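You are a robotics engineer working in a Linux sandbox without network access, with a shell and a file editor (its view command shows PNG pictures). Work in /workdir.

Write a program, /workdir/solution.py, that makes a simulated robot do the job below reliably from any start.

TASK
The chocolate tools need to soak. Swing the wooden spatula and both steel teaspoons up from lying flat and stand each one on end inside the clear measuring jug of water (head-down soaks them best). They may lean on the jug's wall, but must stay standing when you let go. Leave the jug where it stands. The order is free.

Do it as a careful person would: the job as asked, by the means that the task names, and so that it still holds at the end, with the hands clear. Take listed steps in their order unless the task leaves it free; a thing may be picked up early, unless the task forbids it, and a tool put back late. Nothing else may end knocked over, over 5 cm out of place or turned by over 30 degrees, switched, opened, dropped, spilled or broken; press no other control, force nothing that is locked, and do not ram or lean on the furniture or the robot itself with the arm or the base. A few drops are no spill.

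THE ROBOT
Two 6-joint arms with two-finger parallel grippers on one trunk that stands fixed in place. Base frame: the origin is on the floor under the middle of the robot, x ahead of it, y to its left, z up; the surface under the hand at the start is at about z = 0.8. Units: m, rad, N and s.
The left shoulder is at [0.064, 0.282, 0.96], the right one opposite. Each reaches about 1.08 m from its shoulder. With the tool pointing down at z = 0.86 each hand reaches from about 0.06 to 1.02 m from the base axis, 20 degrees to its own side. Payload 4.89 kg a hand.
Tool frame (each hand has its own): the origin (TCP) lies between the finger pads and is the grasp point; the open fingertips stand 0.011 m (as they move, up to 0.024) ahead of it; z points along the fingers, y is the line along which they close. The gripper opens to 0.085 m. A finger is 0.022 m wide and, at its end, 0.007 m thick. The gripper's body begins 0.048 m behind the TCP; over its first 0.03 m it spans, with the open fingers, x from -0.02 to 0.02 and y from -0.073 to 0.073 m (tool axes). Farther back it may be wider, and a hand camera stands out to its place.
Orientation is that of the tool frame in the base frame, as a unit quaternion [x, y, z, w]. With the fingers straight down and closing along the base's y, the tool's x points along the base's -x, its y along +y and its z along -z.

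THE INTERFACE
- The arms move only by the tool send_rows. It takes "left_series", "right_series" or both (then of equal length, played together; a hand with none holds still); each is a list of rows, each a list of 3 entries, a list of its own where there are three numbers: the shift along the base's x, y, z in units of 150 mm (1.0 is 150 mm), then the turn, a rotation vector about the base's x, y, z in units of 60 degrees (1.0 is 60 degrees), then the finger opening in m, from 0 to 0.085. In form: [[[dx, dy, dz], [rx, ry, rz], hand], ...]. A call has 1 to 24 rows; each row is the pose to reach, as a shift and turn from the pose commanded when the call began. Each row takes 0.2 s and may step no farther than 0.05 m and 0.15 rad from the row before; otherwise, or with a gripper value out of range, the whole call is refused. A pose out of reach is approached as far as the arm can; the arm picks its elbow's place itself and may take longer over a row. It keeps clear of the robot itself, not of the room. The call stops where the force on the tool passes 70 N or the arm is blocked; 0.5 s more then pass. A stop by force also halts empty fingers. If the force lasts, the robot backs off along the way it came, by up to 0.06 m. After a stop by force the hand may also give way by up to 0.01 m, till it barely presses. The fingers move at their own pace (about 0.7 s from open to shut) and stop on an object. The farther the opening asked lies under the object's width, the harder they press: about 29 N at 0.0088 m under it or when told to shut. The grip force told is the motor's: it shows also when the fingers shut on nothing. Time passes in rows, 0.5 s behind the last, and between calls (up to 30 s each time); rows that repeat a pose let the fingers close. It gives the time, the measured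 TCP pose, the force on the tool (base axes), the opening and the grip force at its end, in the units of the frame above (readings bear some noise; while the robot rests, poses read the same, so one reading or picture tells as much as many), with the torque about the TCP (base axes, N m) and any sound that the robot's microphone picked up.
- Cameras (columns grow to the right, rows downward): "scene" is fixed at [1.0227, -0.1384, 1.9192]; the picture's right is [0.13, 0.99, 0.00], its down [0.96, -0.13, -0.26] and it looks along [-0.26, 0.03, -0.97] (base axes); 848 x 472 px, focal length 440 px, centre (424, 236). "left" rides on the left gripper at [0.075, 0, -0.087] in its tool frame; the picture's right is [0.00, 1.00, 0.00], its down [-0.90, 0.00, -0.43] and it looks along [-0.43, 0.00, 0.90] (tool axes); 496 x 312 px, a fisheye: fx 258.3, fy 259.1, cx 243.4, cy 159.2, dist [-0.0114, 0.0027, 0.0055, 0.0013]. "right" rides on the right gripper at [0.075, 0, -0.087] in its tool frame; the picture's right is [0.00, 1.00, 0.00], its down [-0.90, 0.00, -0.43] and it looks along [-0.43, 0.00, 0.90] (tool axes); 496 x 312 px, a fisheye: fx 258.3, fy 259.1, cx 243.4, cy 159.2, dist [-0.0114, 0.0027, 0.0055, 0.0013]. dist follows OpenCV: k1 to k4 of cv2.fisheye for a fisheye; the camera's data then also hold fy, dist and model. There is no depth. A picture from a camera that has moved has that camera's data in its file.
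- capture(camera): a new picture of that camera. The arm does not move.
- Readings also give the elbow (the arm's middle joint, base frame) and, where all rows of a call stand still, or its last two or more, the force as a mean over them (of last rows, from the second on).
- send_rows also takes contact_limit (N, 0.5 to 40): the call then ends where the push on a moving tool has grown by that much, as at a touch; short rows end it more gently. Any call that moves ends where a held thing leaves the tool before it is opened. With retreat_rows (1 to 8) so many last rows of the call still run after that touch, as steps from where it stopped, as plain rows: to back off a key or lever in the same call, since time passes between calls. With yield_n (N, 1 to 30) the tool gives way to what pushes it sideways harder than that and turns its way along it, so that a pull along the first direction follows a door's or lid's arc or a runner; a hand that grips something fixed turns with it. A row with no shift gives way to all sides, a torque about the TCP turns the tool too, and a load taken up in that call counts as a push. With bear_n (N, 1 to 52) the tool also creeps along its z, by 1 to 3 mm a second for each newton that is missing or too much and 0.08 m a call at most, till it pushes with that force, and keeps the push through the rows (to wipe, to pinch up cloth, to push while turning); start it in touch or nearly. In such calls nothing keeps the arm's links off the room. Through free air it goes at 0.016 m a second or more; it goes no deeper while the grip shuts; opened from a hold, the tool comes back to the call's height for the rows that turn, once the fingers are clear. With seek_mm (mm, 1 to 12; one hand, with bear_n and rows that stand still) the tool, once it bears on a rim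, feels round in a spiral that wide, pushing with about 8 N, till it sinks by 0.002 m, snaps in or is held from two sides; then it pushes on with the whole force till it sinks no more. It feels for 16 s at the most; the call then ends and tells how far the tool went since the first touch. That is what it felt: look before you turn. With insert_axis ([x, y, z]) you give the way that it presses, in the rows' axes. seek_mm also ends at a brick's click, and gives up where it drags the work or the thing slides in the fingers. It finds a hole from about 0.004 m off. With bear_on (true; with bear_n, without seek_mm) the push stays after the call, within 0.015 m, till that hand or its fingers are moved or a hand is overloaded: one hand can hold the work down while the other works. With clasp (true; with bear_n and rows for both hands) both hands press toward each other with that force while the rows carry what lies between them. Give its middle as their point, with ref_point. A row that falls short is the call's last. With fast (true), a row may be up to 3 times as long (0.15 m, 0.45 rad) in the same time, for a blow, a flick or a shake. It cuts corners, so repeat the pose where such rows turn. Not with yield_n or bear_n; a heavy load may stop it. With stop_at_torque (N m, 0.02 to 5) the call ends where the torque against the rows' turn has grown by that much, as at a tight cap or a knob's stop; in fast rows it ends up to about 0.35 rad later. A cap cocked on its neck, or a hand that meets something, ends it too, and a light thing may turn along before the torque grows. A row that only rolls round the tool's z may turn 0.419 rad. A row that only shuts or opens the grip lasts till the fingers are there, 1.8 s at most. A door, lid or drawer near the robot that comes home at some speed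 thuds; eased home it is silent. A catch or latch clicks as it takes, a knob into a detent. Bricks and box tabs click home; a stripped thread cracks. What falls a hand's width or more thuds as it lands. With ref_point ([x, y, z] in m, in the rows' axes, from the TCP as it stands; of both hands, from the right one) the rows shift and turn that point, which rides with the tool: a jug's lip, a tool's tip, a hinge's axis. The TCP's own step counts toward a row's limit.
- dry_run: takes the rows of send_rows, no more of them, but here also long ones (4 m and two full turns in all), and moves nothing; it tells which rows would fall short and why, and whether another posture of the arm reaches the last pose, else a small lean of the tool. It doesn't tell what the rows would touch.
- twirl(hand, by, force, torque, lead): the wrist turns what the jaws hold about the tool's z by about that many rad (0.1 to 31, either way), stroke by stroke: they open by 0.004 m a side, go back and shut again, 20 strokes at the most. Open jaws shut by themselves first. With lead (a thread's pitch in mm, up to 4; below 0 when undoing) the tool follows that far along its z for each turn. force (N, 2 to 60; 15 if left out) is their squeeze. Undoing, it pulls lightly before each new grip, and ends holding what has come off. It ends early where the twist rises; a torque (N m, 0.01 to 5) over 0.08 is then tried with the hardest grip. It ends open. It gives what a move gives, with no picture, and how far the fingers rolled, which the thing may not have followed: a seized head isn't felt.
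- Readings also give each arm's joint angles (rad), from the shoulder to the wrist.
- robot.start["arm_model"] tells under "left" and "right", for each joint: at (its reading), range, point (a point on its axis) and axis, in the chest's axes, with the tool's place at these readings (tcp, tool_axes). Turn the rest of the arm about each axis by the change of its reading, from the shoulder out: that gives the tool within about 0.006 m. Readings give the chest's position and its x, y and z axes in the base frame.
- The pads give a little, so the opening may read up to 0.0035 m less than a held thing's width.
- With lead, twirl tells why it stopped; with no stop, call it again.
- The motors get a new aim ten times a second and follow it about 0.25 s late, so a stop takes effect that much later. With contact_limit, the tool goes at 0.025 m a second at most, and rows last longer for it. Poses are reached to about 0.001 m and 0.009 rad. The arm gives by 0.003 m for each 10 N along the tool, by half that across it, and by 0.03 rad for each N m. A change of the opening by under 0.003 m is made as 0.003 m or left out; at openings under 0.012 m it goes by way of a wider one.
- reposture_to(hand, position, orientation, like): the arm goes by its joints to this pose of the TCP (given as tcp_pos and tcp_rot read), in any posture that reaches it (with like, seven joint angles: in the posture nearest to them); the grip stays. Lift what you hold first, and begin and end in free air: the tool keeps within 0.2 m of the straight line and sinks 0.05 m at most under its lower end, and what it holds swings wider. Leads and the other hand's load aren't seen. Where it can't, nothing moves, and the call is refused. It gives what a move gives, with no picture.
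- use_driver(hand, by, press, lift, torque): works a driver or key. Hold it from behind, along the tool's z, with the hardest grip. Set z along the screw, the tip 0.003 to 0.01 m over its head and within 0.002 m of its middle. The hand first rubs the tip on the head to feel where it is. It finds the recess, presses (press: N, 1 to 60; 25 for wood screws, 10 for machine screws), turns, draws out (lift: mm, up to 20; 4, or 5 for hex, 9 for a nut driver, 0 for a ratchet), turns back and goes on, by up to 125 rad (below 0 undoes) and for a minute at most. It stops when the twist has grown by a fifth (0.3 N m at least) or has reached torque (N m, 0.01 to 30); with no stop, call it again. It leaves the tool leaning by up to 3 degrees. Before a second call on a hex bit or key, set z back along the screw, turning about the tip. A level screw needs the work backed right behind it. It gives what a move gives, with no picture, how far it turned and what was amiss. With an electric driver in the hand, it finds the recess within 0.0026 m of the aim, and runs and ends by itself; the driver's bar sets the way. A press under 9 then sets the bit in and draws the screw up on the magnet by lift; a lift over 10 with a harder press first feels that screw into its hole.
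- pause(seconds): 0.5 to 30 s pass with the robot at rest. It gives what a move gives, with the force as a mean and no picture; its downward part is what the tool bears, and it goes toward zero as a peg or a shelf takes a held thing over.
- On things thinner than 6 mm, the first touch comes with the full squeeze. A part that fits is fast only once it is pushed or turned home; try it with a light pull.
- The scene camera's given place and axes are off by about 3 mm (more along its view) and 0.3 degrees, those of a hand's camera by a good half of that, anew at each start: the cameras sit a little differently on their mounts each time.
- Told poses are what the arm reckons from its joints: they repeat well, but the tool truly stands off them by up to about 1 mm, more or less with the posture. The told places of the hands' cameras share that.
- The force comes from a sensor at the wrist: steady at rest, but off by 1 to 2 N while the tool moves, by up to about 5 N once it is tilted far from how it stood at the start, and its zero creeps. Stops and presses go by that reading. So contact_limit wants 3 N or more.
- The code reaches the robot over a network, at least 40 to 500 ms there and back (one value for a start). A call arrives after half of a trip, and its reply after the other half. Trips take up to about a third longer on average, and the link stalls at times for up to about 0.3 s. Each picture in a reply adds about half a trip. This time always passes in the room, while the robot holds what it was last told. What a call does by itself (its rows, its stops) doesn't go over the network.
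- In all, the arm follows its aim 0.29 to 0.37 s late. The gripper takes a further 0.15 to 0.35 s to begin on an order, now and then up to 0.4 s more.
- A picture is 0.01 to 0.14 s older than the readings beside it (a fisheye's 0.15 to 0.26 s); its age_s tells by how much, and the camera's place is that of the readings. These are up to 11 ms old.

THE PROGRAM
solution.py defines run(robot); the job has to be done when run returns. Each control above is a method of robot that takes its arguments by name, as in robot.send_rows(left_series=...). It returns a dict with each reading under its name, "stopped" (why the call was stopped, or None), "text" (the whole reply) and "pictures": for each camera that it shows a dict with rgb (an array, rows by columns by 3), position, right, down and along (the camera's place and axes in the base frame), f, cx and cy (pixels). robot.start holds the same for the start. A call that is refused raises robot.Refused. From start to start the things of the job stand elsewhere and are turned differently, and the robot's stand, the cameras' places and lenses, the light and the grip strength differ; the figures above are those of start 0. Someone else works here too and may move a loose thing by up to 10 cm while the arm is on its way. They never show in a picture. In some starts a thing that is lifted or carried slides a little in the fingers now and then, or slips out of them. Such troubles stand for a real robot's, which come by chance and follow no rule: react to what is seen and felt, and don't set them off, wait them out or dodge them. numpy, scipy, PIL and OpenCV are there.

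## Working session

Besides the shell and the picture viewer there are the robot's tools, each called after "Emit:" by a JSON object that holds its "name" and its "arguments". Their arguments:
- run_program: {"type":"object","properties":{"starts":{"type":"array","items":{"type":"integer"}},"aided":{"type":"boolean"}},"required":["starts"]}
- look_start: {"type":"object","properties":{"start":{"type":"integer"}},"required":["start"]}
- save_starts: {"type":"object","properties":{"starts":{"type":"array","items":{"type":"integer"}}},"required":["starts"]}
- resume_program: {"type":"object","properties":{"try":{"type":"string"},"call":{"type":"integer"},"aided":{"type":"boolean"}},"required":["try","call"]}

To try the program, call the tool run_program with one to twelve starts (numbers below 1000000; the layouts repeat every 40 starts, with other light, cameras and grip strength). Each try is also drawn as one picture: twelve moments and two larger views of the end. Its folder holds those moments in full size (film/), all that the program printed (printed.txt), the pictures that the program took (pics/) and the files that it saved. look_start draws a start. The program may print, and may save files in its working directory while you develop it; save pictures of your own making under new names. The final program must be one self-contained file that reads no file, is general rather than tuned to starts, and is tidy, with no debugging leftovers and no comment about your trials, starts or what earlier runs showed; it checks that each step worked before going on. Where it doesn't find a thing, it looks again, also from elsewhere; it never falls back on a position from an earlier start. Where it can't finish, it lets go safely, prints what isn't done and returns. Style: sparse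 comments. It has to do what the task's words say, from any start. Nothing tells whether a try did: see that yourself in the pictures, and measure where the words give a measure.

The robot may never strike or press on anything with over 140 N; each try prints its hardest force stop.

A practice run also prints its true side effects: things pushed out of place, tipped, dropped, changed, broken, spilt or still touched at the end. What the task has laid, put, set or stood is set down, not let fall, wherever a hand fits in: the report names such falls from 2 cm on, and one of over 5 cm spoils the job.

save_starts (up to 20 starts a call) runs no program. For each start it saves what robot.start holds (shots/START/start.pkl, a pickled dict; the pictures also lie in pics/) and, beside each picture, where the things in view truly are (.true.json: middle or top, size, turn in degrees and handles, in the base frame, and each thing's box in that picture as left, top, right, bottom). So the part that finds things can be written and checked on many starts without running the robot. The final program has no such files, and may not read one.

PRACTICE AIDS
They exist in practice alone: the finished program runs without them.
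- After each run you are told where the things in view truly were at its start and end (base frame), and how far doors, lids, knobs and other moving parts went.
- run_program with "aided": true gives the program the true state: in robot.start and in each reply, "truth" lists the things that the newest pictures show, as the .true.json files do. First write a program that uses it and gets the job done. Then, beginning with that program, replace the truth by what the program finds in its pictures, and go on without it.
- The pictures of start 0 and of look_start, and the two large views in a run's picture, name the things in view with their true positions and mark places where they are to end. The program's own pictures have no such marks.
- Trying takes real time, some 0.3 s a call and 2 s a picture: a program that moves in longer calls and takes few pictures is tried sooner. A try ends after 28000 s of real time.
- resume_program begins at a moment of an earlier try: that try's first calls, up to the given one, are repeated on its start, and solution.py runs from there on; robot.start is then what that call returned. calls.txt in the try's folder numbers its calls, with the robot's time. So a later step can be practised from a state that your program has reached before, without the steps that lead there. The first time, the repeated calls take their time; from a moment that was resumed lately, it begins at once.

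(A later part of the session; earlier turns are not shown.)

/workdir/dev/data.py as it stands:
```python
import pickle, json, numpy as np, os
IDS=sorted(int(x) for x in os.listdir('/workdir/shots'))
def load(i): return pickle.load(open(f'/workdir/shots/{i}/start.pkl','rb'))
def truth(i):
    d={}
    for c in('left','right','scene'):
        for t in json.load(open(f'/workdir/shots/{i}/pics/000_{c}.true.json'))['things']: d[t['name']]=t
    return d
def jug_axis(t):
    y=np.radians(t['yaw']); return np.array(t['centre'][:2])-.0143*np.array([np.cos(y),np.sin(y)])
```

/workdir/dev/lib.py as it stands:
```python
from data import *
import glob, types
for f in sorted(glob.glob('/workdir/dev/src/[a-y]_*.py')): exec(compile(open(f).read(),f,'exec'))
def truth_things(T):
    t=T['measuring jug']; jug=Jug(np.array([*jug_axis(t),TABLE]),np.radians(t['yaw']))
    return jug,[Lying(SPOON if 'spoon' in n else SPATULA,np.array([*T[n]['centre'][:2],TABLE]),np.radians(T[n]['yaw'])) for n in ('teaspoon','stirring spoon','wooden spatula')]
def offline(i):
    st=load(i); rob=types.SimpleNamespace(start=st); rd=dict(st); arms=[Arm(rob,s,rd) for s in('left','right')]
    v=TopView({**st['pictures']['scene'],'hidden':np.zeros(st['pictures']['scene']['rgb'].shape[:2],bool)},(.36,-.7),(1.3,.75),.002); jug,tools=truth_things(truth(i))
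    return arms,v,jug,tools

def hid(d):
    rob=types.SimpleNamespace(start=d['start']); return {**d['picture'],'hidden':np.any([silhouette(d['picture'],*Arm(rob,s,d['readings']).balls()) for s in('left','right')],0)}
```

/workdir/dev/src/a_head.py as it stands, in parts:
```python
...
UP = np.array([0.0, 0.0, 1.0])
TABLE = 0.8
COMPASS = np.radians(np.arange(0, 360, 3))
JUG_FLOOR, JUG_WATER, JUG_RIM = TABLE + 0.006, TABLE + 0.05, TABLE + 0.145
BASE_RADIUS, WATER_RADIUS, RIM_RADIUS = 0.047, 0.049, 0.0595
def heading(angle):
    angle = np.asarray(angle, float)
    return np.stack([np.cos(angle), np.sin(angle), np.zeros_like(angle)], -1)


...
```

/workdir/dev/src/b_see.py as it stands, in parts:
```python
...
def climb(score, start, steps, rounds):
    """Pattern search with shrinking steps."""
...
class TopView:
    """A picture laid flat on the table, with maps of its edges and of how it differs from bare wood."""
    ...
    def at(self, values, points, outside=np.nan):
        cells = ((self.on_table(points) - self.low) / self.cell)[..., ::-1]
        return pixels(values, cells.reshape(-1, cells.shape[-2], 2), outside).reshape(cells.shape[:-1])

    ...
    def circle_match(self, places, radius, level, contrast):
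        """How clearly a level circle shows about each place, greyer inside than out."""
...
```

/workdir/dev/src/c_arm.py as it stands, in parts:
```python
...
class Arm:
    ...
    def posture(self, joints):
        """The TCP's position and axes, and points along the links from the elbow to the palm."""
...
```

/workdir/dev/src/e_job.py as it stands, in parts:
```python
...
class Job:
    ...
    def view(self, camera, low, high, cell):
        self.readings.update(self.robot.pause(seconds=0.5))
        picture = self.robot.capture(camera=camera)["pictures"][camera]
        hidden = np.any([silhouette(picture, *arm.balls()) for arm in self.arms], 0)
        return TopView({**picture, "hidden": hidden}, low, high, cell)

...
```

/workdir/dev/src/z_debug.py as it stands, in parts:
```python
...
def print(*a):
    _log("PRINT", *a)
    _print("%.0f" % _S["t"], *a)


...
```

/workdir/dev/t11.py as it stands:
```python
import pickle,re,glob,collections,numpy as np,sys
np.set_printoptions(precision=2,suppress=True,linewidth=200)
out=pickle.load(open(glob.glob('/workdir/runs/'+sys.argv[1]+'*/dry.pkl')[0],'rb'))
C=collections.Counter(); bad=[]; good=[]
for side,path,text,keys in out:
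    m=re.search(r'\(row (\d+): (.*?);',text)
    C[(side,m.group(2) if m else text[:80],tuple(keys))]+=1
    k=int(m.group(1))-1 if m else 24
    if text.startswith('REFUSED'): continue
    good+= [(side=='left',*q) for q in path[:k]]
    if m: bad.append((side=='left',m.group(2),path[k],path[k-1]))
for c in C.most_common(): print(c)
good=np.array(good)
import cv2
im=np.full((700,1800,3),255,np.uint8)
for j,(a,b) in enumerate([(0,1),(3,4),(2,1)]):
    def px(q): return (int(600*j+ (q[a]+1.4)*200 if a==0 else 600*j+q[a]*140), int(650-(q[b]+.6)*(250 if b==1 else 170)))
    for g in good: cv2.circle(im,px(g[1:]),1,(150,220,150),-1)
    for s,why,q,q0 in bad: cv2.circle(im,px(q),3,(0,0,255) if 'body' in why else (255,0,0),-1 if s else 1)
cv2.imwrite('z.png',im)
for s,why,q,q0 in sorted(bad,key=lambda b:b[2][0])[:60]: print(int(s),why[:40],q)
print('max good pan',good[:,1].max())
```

View /workdir/dev/z.png

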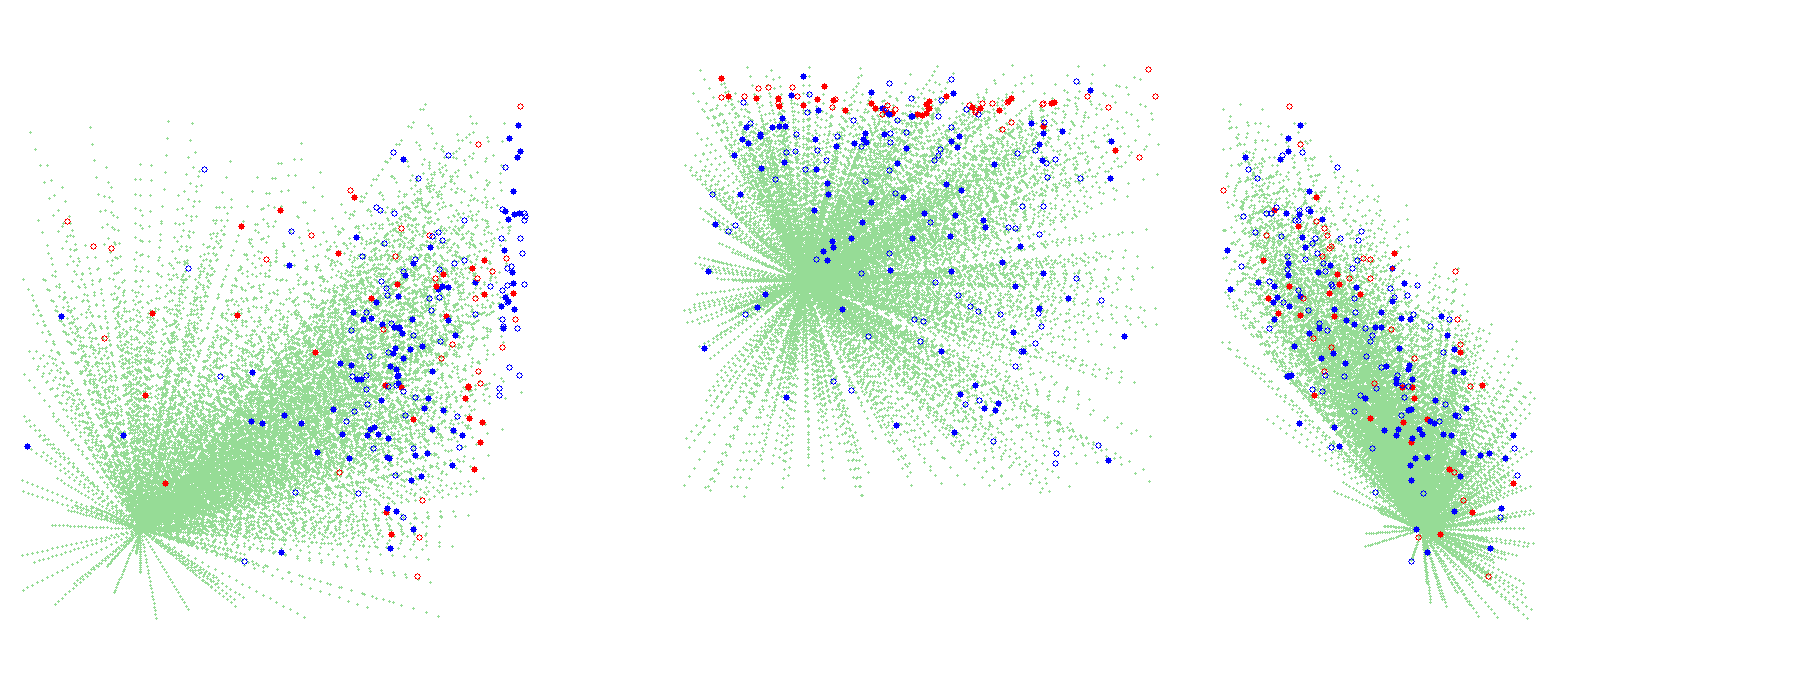

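```bash
cd /workdir/dev; cat >> t11.py <<'E'
print('BODY')
for s,why,q,q0 in sorted([b for b in bad if 'body' in b[1]],key=lambda b:b[2][4])[:22]: print(int(s),why[:40],q,q0)
print('OTHER')
for s,why,q,q0 in sorted([b for b in bad if 'other' in b[1]],key=lambda b:b[2][0])[:14]: print(int(s),why[:40],q,q0)
from lib import *
arms,_,_,_=offline(0)
from scipy.spatial.transform import Rotation as R
print('JOINT: rotation from home at the failing row')
print(np.sort([ (R.from_matrix(arms[1-s].posture(q)[1]@arms[1-s].posture(arms[1-s].home)[1].T).magnitude()) for s,why,q,q0 in bad if 'joint' in why]))
E
python t11.py 016 | sed -n '/BODY/,$p'
cat > t12.py <<'E'
from lib import *
import re
np.set_printoptions(precision=2,suppress=True,linewidth=200)
Q=[]
for f in sorted(glob.glob('/workdir/runs/01[0-3]*/c*.pkl')):
    d=pickle.load(open(f,'rb'))
    if d['camera']=='scene': continue
    Q.append((d['tag'].split('/')[-1],np.delete(d['readings'][d['camera']+'_joint angles'],2)))
for t in set(q[0] for q in Q):
    a=np.array([q[1] for q in Q if q[0]==t]); print(t,len(a),'\n min',a.min(0),'\n max',a.max(0),'\n p95',np.percentile(a,95,axis=0))
E
python t12.py
```

```text
BODY
0 the arm would meet the robot's body [ 1.06  0.92  1.82  3.85  2.3  -0.28] [ 0.99  0.87  1.81  3.75  2.27 -0.27]
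1 the arm would meet the robot's body [ 0.29  0.98  1.39  3.68  2.34 -2.86] [ 0.25  0.94  1.4   3.59  2.31 -2.73]
0 the arm would meet the robot's body [ 0.58  0.97  0.87  2.88  2.46 -2.46] [ 0.52  0.92  0.91  2.81  2.42 -2.34]
1 the arm would meet the robot's body [ 0.93  0.4   1.53  3.17  2.48 -2.28] [ 0.85  0.38  1.54  3.09  2.44 -2.18]
0 the arm would meet the robot's body [ 0.78  0.89  1.07  2.94  2.5  -2.29] [ 0.7   0.84  1.09  2.86  2.46 -2.18]
1 the arm would meet the robot's body [ 0.56 -0.14  1.72  2.3   2.55  1.11] [ 0.49 -0.14  1.71  2.26  2.49  1.06]
1 the arm would meet the robot's body [0.   1.16 0.53 2.27 2.55 1.25] [-0.03  1.1   0.58  2.23  2.5   1.18]
0 the arm would meet the robot's body [ 0.69 -0.31  2.06  2.02  2.55  1.08] [ 0.63 -0.3   2.04  1.99  2.51  1.04]
1 the arm would meet the robot's body [0.83 0.73 0.96 2.09 2.56 0.92] [0.76 0.69 0.99 2.06 2.51 0.88]
1 the arm would meet the robot's body [0.37 1.21 0.84 2.33 2.56 1.17] [0.33 1.15 0.87 2.3  2.52 1.12]
0 the arm would meet the robot's body [-0.88  0.65  0.81  2.68  2.56  0.96] [-0.87  0.61  0.85  2.62  2.51  0.91]
1 the arm would meet the robot's body [0.18 0.59 1.86 1.75 2.57 0.79] [0.14 0.56 1.85 1.74 2.52 0.75]
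0 the arm would meet the robot's body [ 1.11  0.61  0.94  2.68  2.57 -1.94] [ 1.04  0.58  0.97  2.63  2.53 -1.86]
1 the arm would meet the robot's body [ 0.53 -0.05  1.94  2.85  2.57  1.27] [ 0.47 -0.05  1.93  2.78  2.52  1.21]
0 the arm would meet the robot's body [0.35 1.24 0.17 2.11 2.58 1.24] [0.31 1.18 0.23 2.09 2.54 1.19]
0 the arm would meet the robot's body [0.94 0.45 1.93 2.04 2.58 0.73] [0.87 0.43 1.91 2.01 2.54 0.7 ]
1 the arm would meet the robot's body [0.82 0.9  0.98 2.71 2.58 1.02] [0.75 0.86 1.01 2.66 2.54 0.97]
1 the arm would meet the robot's body [1.17 0.83 0.92 2.35 2.58 1.07] [1.09 0.79 0.95 2.32 2.54 1.02]
1 the arm would meet the robot's body [1.02 0.82 1.14 1.97 2.59 0.92] [0.94 0.78 1.17 1.94 2.54 0.87]
0 the arm would meet the robot's body [0.52 0.68 1.37 2.34 2.59 0.61] [0.45 0.64 1.38 2.3  2.54 0.58]
0 the arm would meet the robot's body [0.75 1.06 0.48 1.66 2.59 1.23] [0.68 1.01 0.53 1.66 2.54 1.17]
0 the arm would meet the robot's body [ 1.18  0.72  1.84  3.63  2.59 -2.  ] [ 1.1   0.69  1.83  3.54  2.55 -1.92]
OTHER
0 the arm would meet the other arm [1.1  0.42 1.15 2.07 2.22 0.78] [1.02 0.4  1.17 2.04 2.19 0.75]
0 the arm would meet the other arm [1.1  0.45 1.26 2.07 2.73 2.62] [1.02 0.42 1.27 2.04 2.68 2.5 ]
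1 the arm would meet the other arm [1.11 0.78 0.64 2.51 1.63 1.16] [1.03 0.74 0.68 2.47 1.63 1.11]
0 the arm would meet the other arm [ 1.11  1.05  1.    3.19  2.18 -1.45] [ 1.03  1.    1.03  3.12  2.16 -1.39]
0 the arm would meet the other arm [ 1.11  0.72  1.78  2.51  2.76 -0.61] [ 1.03  0.69  1.77  2.47  2.7  -0.59]
0 the arm would meet the other arm [ 1.11  0.84  0.7   2.98  2.32 -0.69] [ 1.04  0.8   0.74  2.91  2.29 -0.66]
1 the arm would meet the other arm [1.12 0.69 0.85 2.54 1.96 2.59] [1.04 0.65 0.89 2.49 1.94 2.48]
0 the arm would meet the other arm [ 1.12  0.69  1.65  2.51  2.47 -1.21] [ 1.04  0.66  1.65  2.47  2.43 -1.16]
1 the arm would meet the other arm [ 1.12  1.    0.19  1.8   1.82 -0.5 ] [ 1.05  0.95  0.25  1.78  1.81 -0.48]
1 the arm would meet the other arm [ 1.13  1.15  0.79  2.07  2.55 -0.53] [ 1.04  1.09  0.83  2.04  2.5  -0.51]
0 the arm would meet the other arm [1.13 1.33 0.98 3.4  2.74 0.11] [1.05 1.27 1.01 3.32 2.69 0.11]
1 the arm would meet the other arm [ 1.13  0.81  0.55  2.17  2.06 -0.82] [ 1.05  0.77  0.6   2.14  2.04 -0.78]
0 the arm would meet the other arm [1.14 0.93 1.09 3.18 2.5  1.6 ] [1.05 0.88 1.11 3.1  2.46 1.52]
0 the arm would meet the other arm [1.14 0.79 0.6  1.4  2.33 2.82] [1.06 0.75 0.64 1.4  2.3  2.7 ]
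JOINT: rotation from home at the failing row
[2.95 2.96 2.96 2.96 2.97 2.97 2.98 2.98 2.98 2.98 2.99 3.   3.   3.   3.   3.   3.   3.01 3.01 3.01 3.01 3.02 3.02 3.02 3.02 3.02 3.02 3.02 3.03 3.03 3.03 3.03 3.03 3.03 3.03 3.03 3.04 3.04 3.04
 3.04 3.04 3.05 3.05 3.05 3.05 3.05 3.05 3.05 3.05 3.05 3.05 3.05 3.06 3.06 3.06 3.06 3.06 3.06 3.06 3.06 3.06 3.06 3.06 3.07 3.07 3.07 3.07 3.07 3.07 3.07 3.07 3.07 3.07 3.08 3.08 3.08 3.08 3.08
 3.08 3.09 3.09 3.09 3.09 3.09 3.09 3.09 3.09 3.1  3.1  3.1  3.1  3.1  3.1  3.1  3.1  3.11 3.11 3.11 3.11 3.11 3.11 3.11 3.11 3.11 3.11 3.11 3.12 3.12 3.12 3.12 3.12 3.12 3.12 3.12 3.12 3.12 3.12
 3.12 3.13 3.13 3.13 3.13 3.13 3.13 3.13 3.13 3.13 3.14 3.14 3.14 3.14 3.14]
let_go 25 
 min [-0.56  0.04  0.59  0.97  0.71 -2.45] 
 max [1.06 0.89 2.17 3.33 2.57 2.37] 
 p95 [0.98 0.86 2.08 3.08 2.43 1.43]
overlook 24 
 min [-0.06  0.17  0.59  1.3   1.56 -0.24] 
 max [ 0.34  0.72  1.4   1.57  1.57 -0.17] 
 p95 [ 0.34  0.72  1.33  1.55  1.57 -0.17]
hover_over 90 
 min [-0.65  0.33  0.42  0.75  0.71 -2.87] 
 max [0.79 1.23 2.39 3.66 2.5  2.93] 
 p95 [0.61 1.14 1.75 3.15 2.24 2.74]
look_at 179 
 min [-0.29  0.5   0.34  0.83  0.78 -3.01] 
 max [0.48 1.42 1.89 3.37 2.44 2.85] 
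 p95 [0.22 1.41 1.53 2.71 2.18 2.01]
put_in 10 
 min [ 0.05  0.31  0.53  1.64  1.   -1.52] 
 max [0.84 0.9  1.77 2.79 2.4  1.26] 
 p95 [0.84 0.89 1.67 2.68 2.4  1.26]
pick_up 161 
 min [-0.62  0.17  0.2   0.7   0.64 -3.02] 
 max [0.88 1.3  2.38 3.65 2.49 2.96] 
 p95 [0.65 1.2  2.15 3.41 2.33 2.89]
look_at_jug 231 
 min [-0.14  0.09  0.18  1.2   1.41 -2.23] 
 max [0.67 1.01 1.63 1.89 1.7  2.73] 
 p95 [0.57 0.83 1.45 1.84 1.68 1.04]
lower 83 
 min [-0.4   0.32  0.85  1.26  0.73 -2.36] 
 max [0.95 1.01 2.   3.36 2.62 2.79] 
 p95 [0.79 0.92 1.88 3.11 2.33 1.25]
```

```bash
cd /workdir/dev; export OMP_NUM_THREADS=1 OPENBLAS_NUM_THREADS=1; cat > t13.py <<'E'
from lib import *
for f in sorted(glob.glob('/workdir/runs/01[23]*/c*.pkl')):
    d=pickle.load(open(f,'rb'))
    if not d['tag'].endswith('put_in/lower'): continue
    ax=np.array([*jug_axis(d['truth']['J']),TABLE]); view=TopView(hid(d),ax-.2,ax+.2,.001)
    w=lambda p: climb(view.water_match,p,(.005,.005),4)[1]
    r=lambda p: climb(lambda q:view.circle_match(q,RIM_RADIUS,JUG_RIM,.05),p,(.005,.005),4)[1]
    ring=ax+heading(COMPASS)*WATER_RADIUS+.05*UP
    vis=np.isfinite(view.at(view.grey,ring[None])).mean()
    offs=[ax[:2]+0.05*heading(a)[:2] for a in np.arange(0,6.2,.8)]
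    print(f[14:-4].ljust(18),d['extra'][1].ljust(9),'%2.0f'%np.degrees(d['extra'][3]),'vis %.2f water %.2f (null %.2f) rim %.2f (null %.2f)'%(vis,w(ax[:2]),max(map(w,offs)),r(ax[:2]),max(map(r,offs))), 'cam h %.3f'%(view.camera[2]-TABLE))
E
python t13.py
```

```text
012_start1/c007    teaspoon  56 vis 1.00 water 0.64 (null 0.10) rim 0.00 (null 0.04) cam h 0.157
012_start1/c014    teaspoon  56 vis 0.94 water 0.55 (null 0.13) rim 0.04 (null 0.06) cam h 0.166
012_start1/c019    spatula   50 vis 1.00 water 0.51 (null 0.13) rim 0.00 (null 0.02) cam h 0.191
012_start10/c034   teaspoon  56 vis 1.00 water 0.61 (null 0.08) rim 0.03 (null 0.05) cam h 0.164
012_start10/c041   teaspoon  56 vis 1.00 water 0.62 (null 0.08) rim 0.04 (null 0.05) cam h 0.166
012_start10/c045   teaspoon  56 vis 1.00 water 0.62 (null 0.10) rim 0.04 (null 0.05) cam h 0.166
012_start10/c061   teaspoon  56 vis 1.00 water 0.56 (null 0.05) rim 0.01 (null 0.04) cam h 0.162
012_start10/c066   spatula   50 vis 1.00 water 0.51 (null 0.17) rim 0.00 (null 0.04) cam h 0.197
012_start11/c006   teaspoon  56 vis 1.00 water 0.71 (null 0.11) rim 0.05 (null 0.06) cam h 0.165
012_start11/c011   teaspoon  56 vis 1.00 water 0.50 (null 0.09) rim 0.01 (null 0.05) cam h 0.162
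012_start11/c016   spatula   50 vis 1.00 water 0.58 (null 0.15) rim 0.00 (null 0.03) cam h 0.193
012_start12/c008   teaspoon  56 vis 1.00 water 0.66 (null 0.11) rim 0.01 (null 0.01) cam h 0.162
012_start12/c014   teaspoon  56 vis 1.00 water 0.60 (null 0.09) rim 0.01 (null 0.04) cam h 0.160
012_start12/c019   spatula   50 vis 0.50 water 0.35 (null 0.08) rim 0.24 (null 0.12) cam h 0.236
012_start13/c006   teaspoon  56 vis 0.89 water 0.64 (null 0.12) rim 0.03 (null 0.07) cam h 0.165
012_start13/c011   teaspoon  56 vis 0.95 water 0.54 (null 0.07) rim 0.02 (null 0.01) cam h 0.165
012_start13/c016   spatula   50 vis 1.00 water 0.45 (null 0.12) rim 0.00 (null 0.01) cam h 0.195
012_start14/c006   teaspoon  56 vis 0.98 water 0.68 (null 0.17) rim 0.05 (null 0.06) cam h 0.166
012_start14/c022   teaspoon  56 vis 1.00 water 0.62 (null 0.08) rim 0.00 (null 0.01) cam h 0.162
012_start14/c027   spatula   40 vis 0.82 water 0.48 (null 0.12) rim 0.00 (null 0.00) cam h 0.174
012_start16/c007   teaspoon  56 vis 1.00 water 0.51 (null 0.14) rim 0.03 (null 0.04) cam h 0.162
012_start16/c018   teaspoon  56 vis 1.00 water 0.46 (null 0.07) rim 0.01 (null 0.02) cam h 0.161
012_start16/c025   spatula   40 vis 0.40 water 0.19 (null 0.04) rim 0.10 (null 0.07) cam h 0.214
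012_start19/c010   teaspoon  56 vis 1.00 water 0.63 (null 0.10) rim 0.02 (null 0.05) cam h 0.166
012_start19/c023   teaspoon  51 vis 1.00 water 0.55 (null 0.11) rim 0.12 (null 0.04) cam h 0.178
012_start19/c030   spatula   50 vis 1.00 water 0.45 (null 0.17) rim 0.00 (null 0.03) cam h 0.206
012_start2/c007    teaspoon  51 vis 0.97 water 0.57 (null 0.05) rim 0.00 (null 0.02) cam h 0.153
012_start2/c011    teaspoon  56 vis 1.00 water 0.65 (null 0.07) rim 0.01 (null 0.02) cam h 0.161
012_start2/c019    teaspoon  56 vis 0.96 water 0.40 (null 0.08) rim 0.01 (null 0.05) cam h 0.162
012_start2/c025    teaspoon  56 vis 1.00 water 0.61 (null 0.20) rim 0.01 (null 0.05) cam h 0.163
012_start2/c030    spatula   50 vis 0.53 water 0.27 (null 0.07) rim 0.12 (null 0.07) cam h 0.238
012_start4/c005    teaspoon  56 vis 1.00 water 0.67 (null 0.09) rim 0.04 (null 0.05) cam h 0.162
012_start4/c010    teaspoon  56 vis 1.00 water 0.58 (null 0.07) rim 0.01 (null 0.04) cam h 0.161
012_start4/c015    spatula   50 vis 1.00 water 0.56 (null 0.14) rim 0.00 (null 0.01) cam h 0.194
012_start6/c014    teaspoon  56 vis 1.00 water 0.48 (null 0.12) rim 0.20 (null 0.04) cam h 0.185
012_start6/c019    teaspoon  51 vis 0.90 water 0.53 (null 0.08) rim 0.01 (null 0.01) cam h 0.159
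012_start6/c023    teaspoon  51 vis 1.00 water 0.54 (null 0.07) rim 0.05 (null 0.02) cam h 0.171
012_start6/c030    spatula   50 vis 1.00 water 0.46 (null 0.15) rim 0.00 (null 0.01) cam h 0.197
012_start9/c008    teaspoon  56 vis 1.00 water 0.74 (null 0.09) rim 0.00 (null 0.03) cam h 0.158
012_start9/c014    teaspoon  56 vis 1.00 water 0.65 (null 0.09) rim 0.00 (null 0.02) cam h 0.159
012_start9/c023    spatula   30 vis 0.38 water 0.18 (null 0.05) rim 0.10 (null 0.10) cam h 0.213
013_start0/c012    teaspoon  56 vis 0.91 water 0.53 (null 0.10) rim 0.03 (null 0.05) cam h 0.167
013_start0/c018    teaspoon  56 vis 1.00 water 0.41 (null 0.16) rim 0.00 (null 0.04) cam h 0.165
013_start0/c023    spatula   30 vis 0.25 water 0.12 (null 0.02) rim 0.10 (null 0.03) cam h 0.192
013_start0/c025    spatula   30 vis 0.69 water 0.45 (null 0.13) rim 0.00 (null 0.00) cam h 0.151
013_start10/c011   teaspoon  51 vis 1.00 water 0.73 (null 0.10) rim 0.00 (null 0.03) cam h 0.153
013_start10/c021   teaspoon  56 vis 1.00 water 0.52 (null 0.12) rim 0.04 (null 0.02) cam h 0.164
013_start10/c043   spatula   50 vis 1.00 water 0.58 (null 0.16) rim 0.00 (null 0.05) cam h 0.198
013_start15/c014   teaspoon  56 vis 1.00 water 0.70 (null 0.15) rim 0.06 (null 0.05) cam h 0.168
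013_start15/c022   teaspoon  56 vis 1.00 water 0.46 (null 0.12) rim 0.11 (null 0.05) cam h 0.174
013_start15/c029   spatula   40 vis 0.97 water 0.52 (null 0.12) rim 0.00 (null 0.00) cam h 0.173
013_start17/c012   teaspoon  56 vis 1.00 water 0.64 (null 0.08) rim 0.04 (null 0.05) cam h 0.163
013_start17/c018   teaspoon  56 vis 0.96 water 0.62 (null 0.08) rim 0.01 (null 0.02) cam h 0.162
013_start17/c024   spatula   50 vis 0.47 water 0.30 (null 0.07) rim 0.12 (null 0.04) cam h 0.235
013_start18/c012   teaspoon  56 vis 0.93 water 0.63 (null 0.10) rim 0.04 (null 0.04) cam h 0.167
013_start18/c018   teaspoon  56 vis 1.00 water 0.64 (null 0.12) rim 0.01 (null 0.05) cam h 0.161
013_start18/c023   spatula   50 vis 1.00 water 0.40 (null 0.12) rim 0.00 (null 0.02) cam h 0.196
013_start3/c012    teaspoon  56 vis 1.00 water 0.57 (null 0.11) rim 0.02 (null 0.04) cam h 0.161
013_start3/c019    teaspoon  51 vis 1.00 water 0.53 (null 0.10) rim 0.00 (null 0.02) cam h 0.153
```

```bash
cd /workdir; for s in 0 3 10 15 17 18; do echo == $s; grep -E "FORCED|rows drag|PIC .* scene" runs/013_start$s/log.txt | head -22 | sed -E 's/J\[[^]]*\] y[-0-9]+ t[0-9]+ z\[[^]]*\]//; s/W\[.*//; s/z\[[^]]*\]//g' | cut -c1-150 | grep -vE "rows drag . (4|1|2|3) "; done
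```

```text
== 0
   1.2 PIC 1 scene survey L[1.002, 0.149, 0.807] y-149 t0   R[1.075, -0.215, 0.807] y5 t0  
   8.8 FORCED PLAN [Press(left u0.046 tilt15 rev0 skew120 c0.34), teaspoon(0.955 0.180 y-149 s1.00)]
  49.3 PIC 4 scene survey L[1.073, 0.194, 0.807] y-149 t0   R[1.075, -0.215, 0.807] y5 t0  
  49.3 FORCED PLAN [Press(left u0.046 tilt35 rev0 skew108 c0.23), teaspoon(1.021 0.201 y-149 s1.00)]
  84.5 PIC 6 scene survey L[1.039, 0.198, 0.807] y-151 t18   R[1.075, -0.215, 0.807] y5 t0  
  84.5 FORCED PLAN [Press(right u-0.021 tilt35 rev0 skew24 c0.58), teaspoon(1.028 -0.235 y5 s1.00)]
 121.9 PIC 8 scene survey L[1.039, 0.198, 0.807] y-151 t18   R[1.075, -0.215, 0.807] y5 t5  
 226.8 PIC 14 scene survey L[1.039, 0.198, 0.807] y-151 t18   R[0.758, -0.141, 0.872] y-163 t80  
 345.2 PIC 20 scene survey L[0.701, -0.114, 0.872] y-45 t80   R[0.758, -0.141, 0.872] y-163 t80  
 442.7 PIC 26 scene survey L[0.823, 0.225, 0.856] y-73 t50   R[0.821, 0.215, 0.856] y-162 t52  
 477.4 PIC 29 scene survey L[0.83, 0.221, 0.855] y-64 t49   R[0.831, 0.212, 0.856] y-153 t51  
 550.5 PIC 37 scene  L[0.83, 0.221, 0.855] y-64 t49   R[0.831, 0.212, 0.856] y-153 t51  
== 3
   1.1 PIC 1 scene survey L[0.85, 0.317, 0.807] y-54 t0   R[1.05, -0.157, 0.807] y-33 t0  
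   8.6 FORCED PLAN [Press(left u0.046 tilt15 rev0 skew0 c0.10), teaspoon(0.821 0.372 y-54 s1.00)]
  44.6 PIC 4 scene survey L[0.865, 0.381, 0.807] y-53 t13   R[1.05, -0.157, 0.807] y-33 t0  
  44.6 FORCED PLAN [Press(right u0.046 tilt56 rev0 skew84 c1.21), teaspoon(1.045 -0.195 y-33 s1.00)]
  79.2 PIC 6 scene survey L[0.865, 0.381, 0.807] y-53 t13   R[1.047, -0.194, 0.807] y-33 t13  
  79.2 FORCED PLAN [Press(right u0.046 tilt48 rev0 skew84 c0.99), teaspoon(1.018 -0.227 y-33 s1.00)]
 112.9 PIC 8 scene survey L[0.865, 0.381, 0.807] y-53 t13   R[1.021, -0.227, 0.807] y-36 t13  
 209.6 PIC 14 scene survey L[0.865, 0.381, 0.807] y-53 t13   R[0.779, -0.289, 0.872] y-172 t79  
 322.0 PIC 21 scene survey L[0.723, -0.317, 0.871] y64 t77   R[0.779, -0.289, 0.872] y-171 t79  
 359.1 PIC 23 scene survey L[0.723, -0.317, 0.871] y64 t77   R[0.779, -0.289, 0.872] y-171 t79  
 389.1 PIC 26 scene survey L[0.723, -0.317, 0.871] y64 t77   R[0.779, -0.289, 0.872] y-171 t79  
 425.7 PIC 28 scene survey L[0.723, -0.317, 0.871] y64 t77   R[0.779, -0.289, 0.872] y-171 t79  
 470.5 PIC 31 scene survey L[0.723, -0.317, 0.871] y64 t77   R[0.779, -0.289, 0.872] y-171 t79  
 515.6 PIC 34 scene survey L[0.723, -0.317, 0.871] y64 t77   R[0.779, -0.289, 0.872] y-171 t79  
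 562.0 PIC 37 scene survey L[0.723, -0.317, 0.871] y64 t77   R[0.779, -0.289, 0.872] y-171 t79  
 608.5 PIC 40 scene survey L[0.723, -0.317, 0.871] y64 t77   R[0.779, -0.289, 0.872] y-171 t79  
 652.9 PIC 43 scene survey L[0.723, -0.317, 0.871] y64 t77   R[0.779, -0.289, 0.872] y-171 t79  
 698.0 PIC 46 scene survey L[0.723, -0.317, 0.871] y64 t77   R[0.779, -0.289, 0.872] y-171 t79  
 741.5 PIC 49 scene survey L[0.723, -0.317, 0.871] y64 t77   R[0.779, -0.289, 0.872] y-171 t79  
 786.0 PIC 52 scene survey L[0.723, -0.317, 0.871] y64 t77   R[0.779, -0.289, 0.872] y-171 t79  
 829.2 PIC 55 scene survey L[0.723, -0.317, 0.871] y64 t77   R[0.779, -0.289, 0.872] y-171 t79  
 874.2 PIC 58 scene survey L[0.723, -0.317, 0.871] y64 t77   R[0.779, -0.289, 0.872] y-171 t79  
== 10
   1.1 PIC 1 scene survey L[1.024, 0.247, 0.807] y-19 t0   R[1.042, -0.11, 0.807] y-58 t0  
   9.6 FORCED PLAN [Press(left u0.046 tilt48 rev0 skew36 c0.34), teaspoon(0.983 0.250 y-19 s1.00)]
  55.0 PIC 4 scene survey L[0.988, 0.249, 0.807] y-18 t0   R[1.042, -0.11, 0.807] y-58 t0  
  55.0 FORCED PLAN [Press(right u0.046 tilt56 rev0 skew96 c0.43), teaspoon(1.010 -0.132 y-58 s1.00)]
  88.6 PIC 6 scene survey L[0.988, 0.249, 0.807] y-18 t0   R[1.013, -0.128, 0.807] y-59 t13  
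  88.6 FORCED PLAN [Press(left u0.046 tilt35 rev0 skew0 c0.23), teaspoon(0.955 0.277 y-18 s1.00)]
 121.3 PIC 8 scene survey L[0.961, 0.271, 0.807] y-18 t0   R[1.013, -0.128, 0.807] y-59 t13  
 181.3 PIC 12 scene survey L[0.85, -0.155, 0.872] y140 t78   R[1.013, -0.128, 0.807] y-59 t13  
 284.6 PIC 18 scene survey L[0.85, -0.155, 0.872] y140 t78   R[0.779, -0.339, 0.807] y-27 t13  
 344.9 PIC 23 scene survey L[0.85, -0.155, 0.872] y140 t78   R[0.827, -0.097, 0.872] y-105 t78  
 387.6 PIC 29 scene survey L[0.85, -0.155, 0.872] y140 t78   R[0.827, -0.097, 0.872] y-105 t78  
 430.8 PIC 35 scene survey L[0.85, -0.155, 0.872] y140 t78   R[0.827, -0.097, 0.872] y-105 t78  
 535.8 PIC 45 scene survey L[0.849, -0.155, 0.872] y140 t78   R[0.827, -0.097, 0.872] y-105 t78  
 592.3 PIC 52 scene  L[0.849, -0.155, 0.872] y140 t78   R[0.827, -0.097, 0.872] y-105 t78  
== 15
   1.1 PIC 1 scene survey L[0.82, 0.155, 0.807] y-111 t0   R[0.999, -0.157, 0.807] y-176 t0  
   9.1 FORCED PLAN [Press(right u0.046 tilt15 rev0 skew-144 c0.10), teaspoon(0.946 -0.161 y-176 s1.00)]
  43.8 PIC 4 scene survey L[0.82, 0.155, 0.807] y-111 t0   R[0.966, -0.157, 0.807] y-175 t18  
  43.8 FORCED PLAN [Press(right u0.046 tilt35 rev0 skew-96 c0.23), teaspoon(0.914 -0.162 y-177 s1.00)]
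  76.7 PIC 6 scene survey L[0.82, 0.155, 0.807] y-111 t0   R[0.931, -0.159, 0.807] y-175 t18  
  76.7 FORCED PLAN [Press(right u0.046 tilt48 rev0 skew-84 c0.32), teaspoon(0.887 -0.137 y-176 s1.00)]
 110.0 PIC 8 scene survey L[0.82, 0.155, 0.807] y-111 t0   R[0.906, -0.152, 0.807] y180 t18  
 146.3 PIC 10 scene survey L[0.82, 0.155, 0.807] y-111 t0   R[0.881, -0.24, 0.807] y-155 t18  
 230.0 PIC 16 scene survey L[0.82, 0.155, 0.807] y-111 t0   R[0.695, -0.166, 0.872] y-179 t79  
 290.4 PIC 19 scene survey L[0.685, 0.208, 0.807] y-99 t0   R[0.695, -0.166, 0.872] y-179 t79  
 353.8 PIC 24 scene survey L[0.653, -0.207, 0.871] y81 t75   R[0.695, -0.166, 0.872] y-179 t79  
 383.9 PIC 26 scene survey L[0.653, -0.207, 0.871] y81 t75   R[0.695, -0.166, 0.872] y-179 t79  
 434.9 PIC 31 scene  L[0.653, -0.207, 0.871] y80 t75   R[0.695, -0.166, 0.872] y-179 t79  
== 17
   1.1 PIC 1 scene survey L[1.032, 0.199, 0.807] y3 t0   R[0.96, -0.191, 0.807] y-95 t0  
   8.1 FORCED PLAN [Press(right u0.046 tilt15 rev0 skew72 c0.10), teaspoon(0.910 -0.188 y-95 s1.00)]
  46.4 PIC 4 scene survey L[1.032, 0.199, 0.807] y3 t0   R[0.913, -0.184, 0.807] y-96 t13  
  46.4 FORCED PLAN [Press(right u0.046 tilt35 rev0 skew24 c0.23), teaspoon(0.864 -0.179 y-96 s1.00)]
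  84.2 PIC 6 scene survey L[1.032, 0.199, 0.807] y3 t0   R[0.899, -0.185, 0.807] y-103 t13  
  84.2 FORCED PLAN [Press(right u-0.021 tilt15 rev0 skew48 c0.42), teaspoon(0.849 -0.181 y-103 s1.00)]
 122.0 PIC 8 scene survey L[1.032, 0.199, 0.807] y3 t0   R[0.887, -0.185, 0.807] y-99 t18  
 210.1 PIC 14 scene survey L[1.032, 0.199, 0.807] y3 t0   R[0.763, -0.296, 0.872] y-176 t79  
 311.5 PIC 20 scene survey L[0.708, -0.263, 0.872] y-46 t80   R[0.764, -0.297, 0.872] y-178 t79  
 403.6 PIC 26 scene  L[0.708, -0.264, 0.872] y-45 t80   R[0.763, -0.298, 0.872] y177 t78  
== 18
   1.2 PIC 1 scene survey L[0.904, 0.18, 0.807] y14 t0   R[0.95, -0.096, 0.807] y21 t0  
   8.6 FORCED PLAN [Press(left u0.046 tilt15 rev0 skew0 c0.10), teaspoon(0.879 0.221 y15 s1.00)]
  54.3 PIC 4 scene survey L[0.897, 0.19, 0.807] y25 t13   R[0.95, -0.096, 0.807] y21 t0  
  54.3 FORCED PLAN [Press(left u0.046 tilt35 rev0 skew0 c0.23), teaspoon(0.946 0.188 y27 s1.00)]
  97.2 PIC 6 scene survey L[0.928, 0.186, 0.807] y27 t18   R[0.95, -0.096, 0.807] y21 t0  
  97.2 FORCED PLAN [Press(right u0.046 tilt35 rev0 skew24 c0.23), teaspoon(0.925 -0.142 y22 s1.00)]
 134.6 PIC 8 scene survey L[0.928, 0.186, 0.807] y27 t18   R[0.93, -0.129, 0.807] y20 t18  
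 236.6 PIC 14 scene survey L[0.68, -0.147, 0.872] y146 t79   R[0.93, -0.129, 0.807] y20 t18  
 335.3 PIC 20 scene survey L[0.68, -0.147, 0.872] y146 t79   R[0.624, -0.16, 0.872] y36 t79  
 392.7 PIC 25 scene  L[0.68, -0.147, 0.872] y147 t78   R[0.625, -0.159, 0.872] y36 t78  
```

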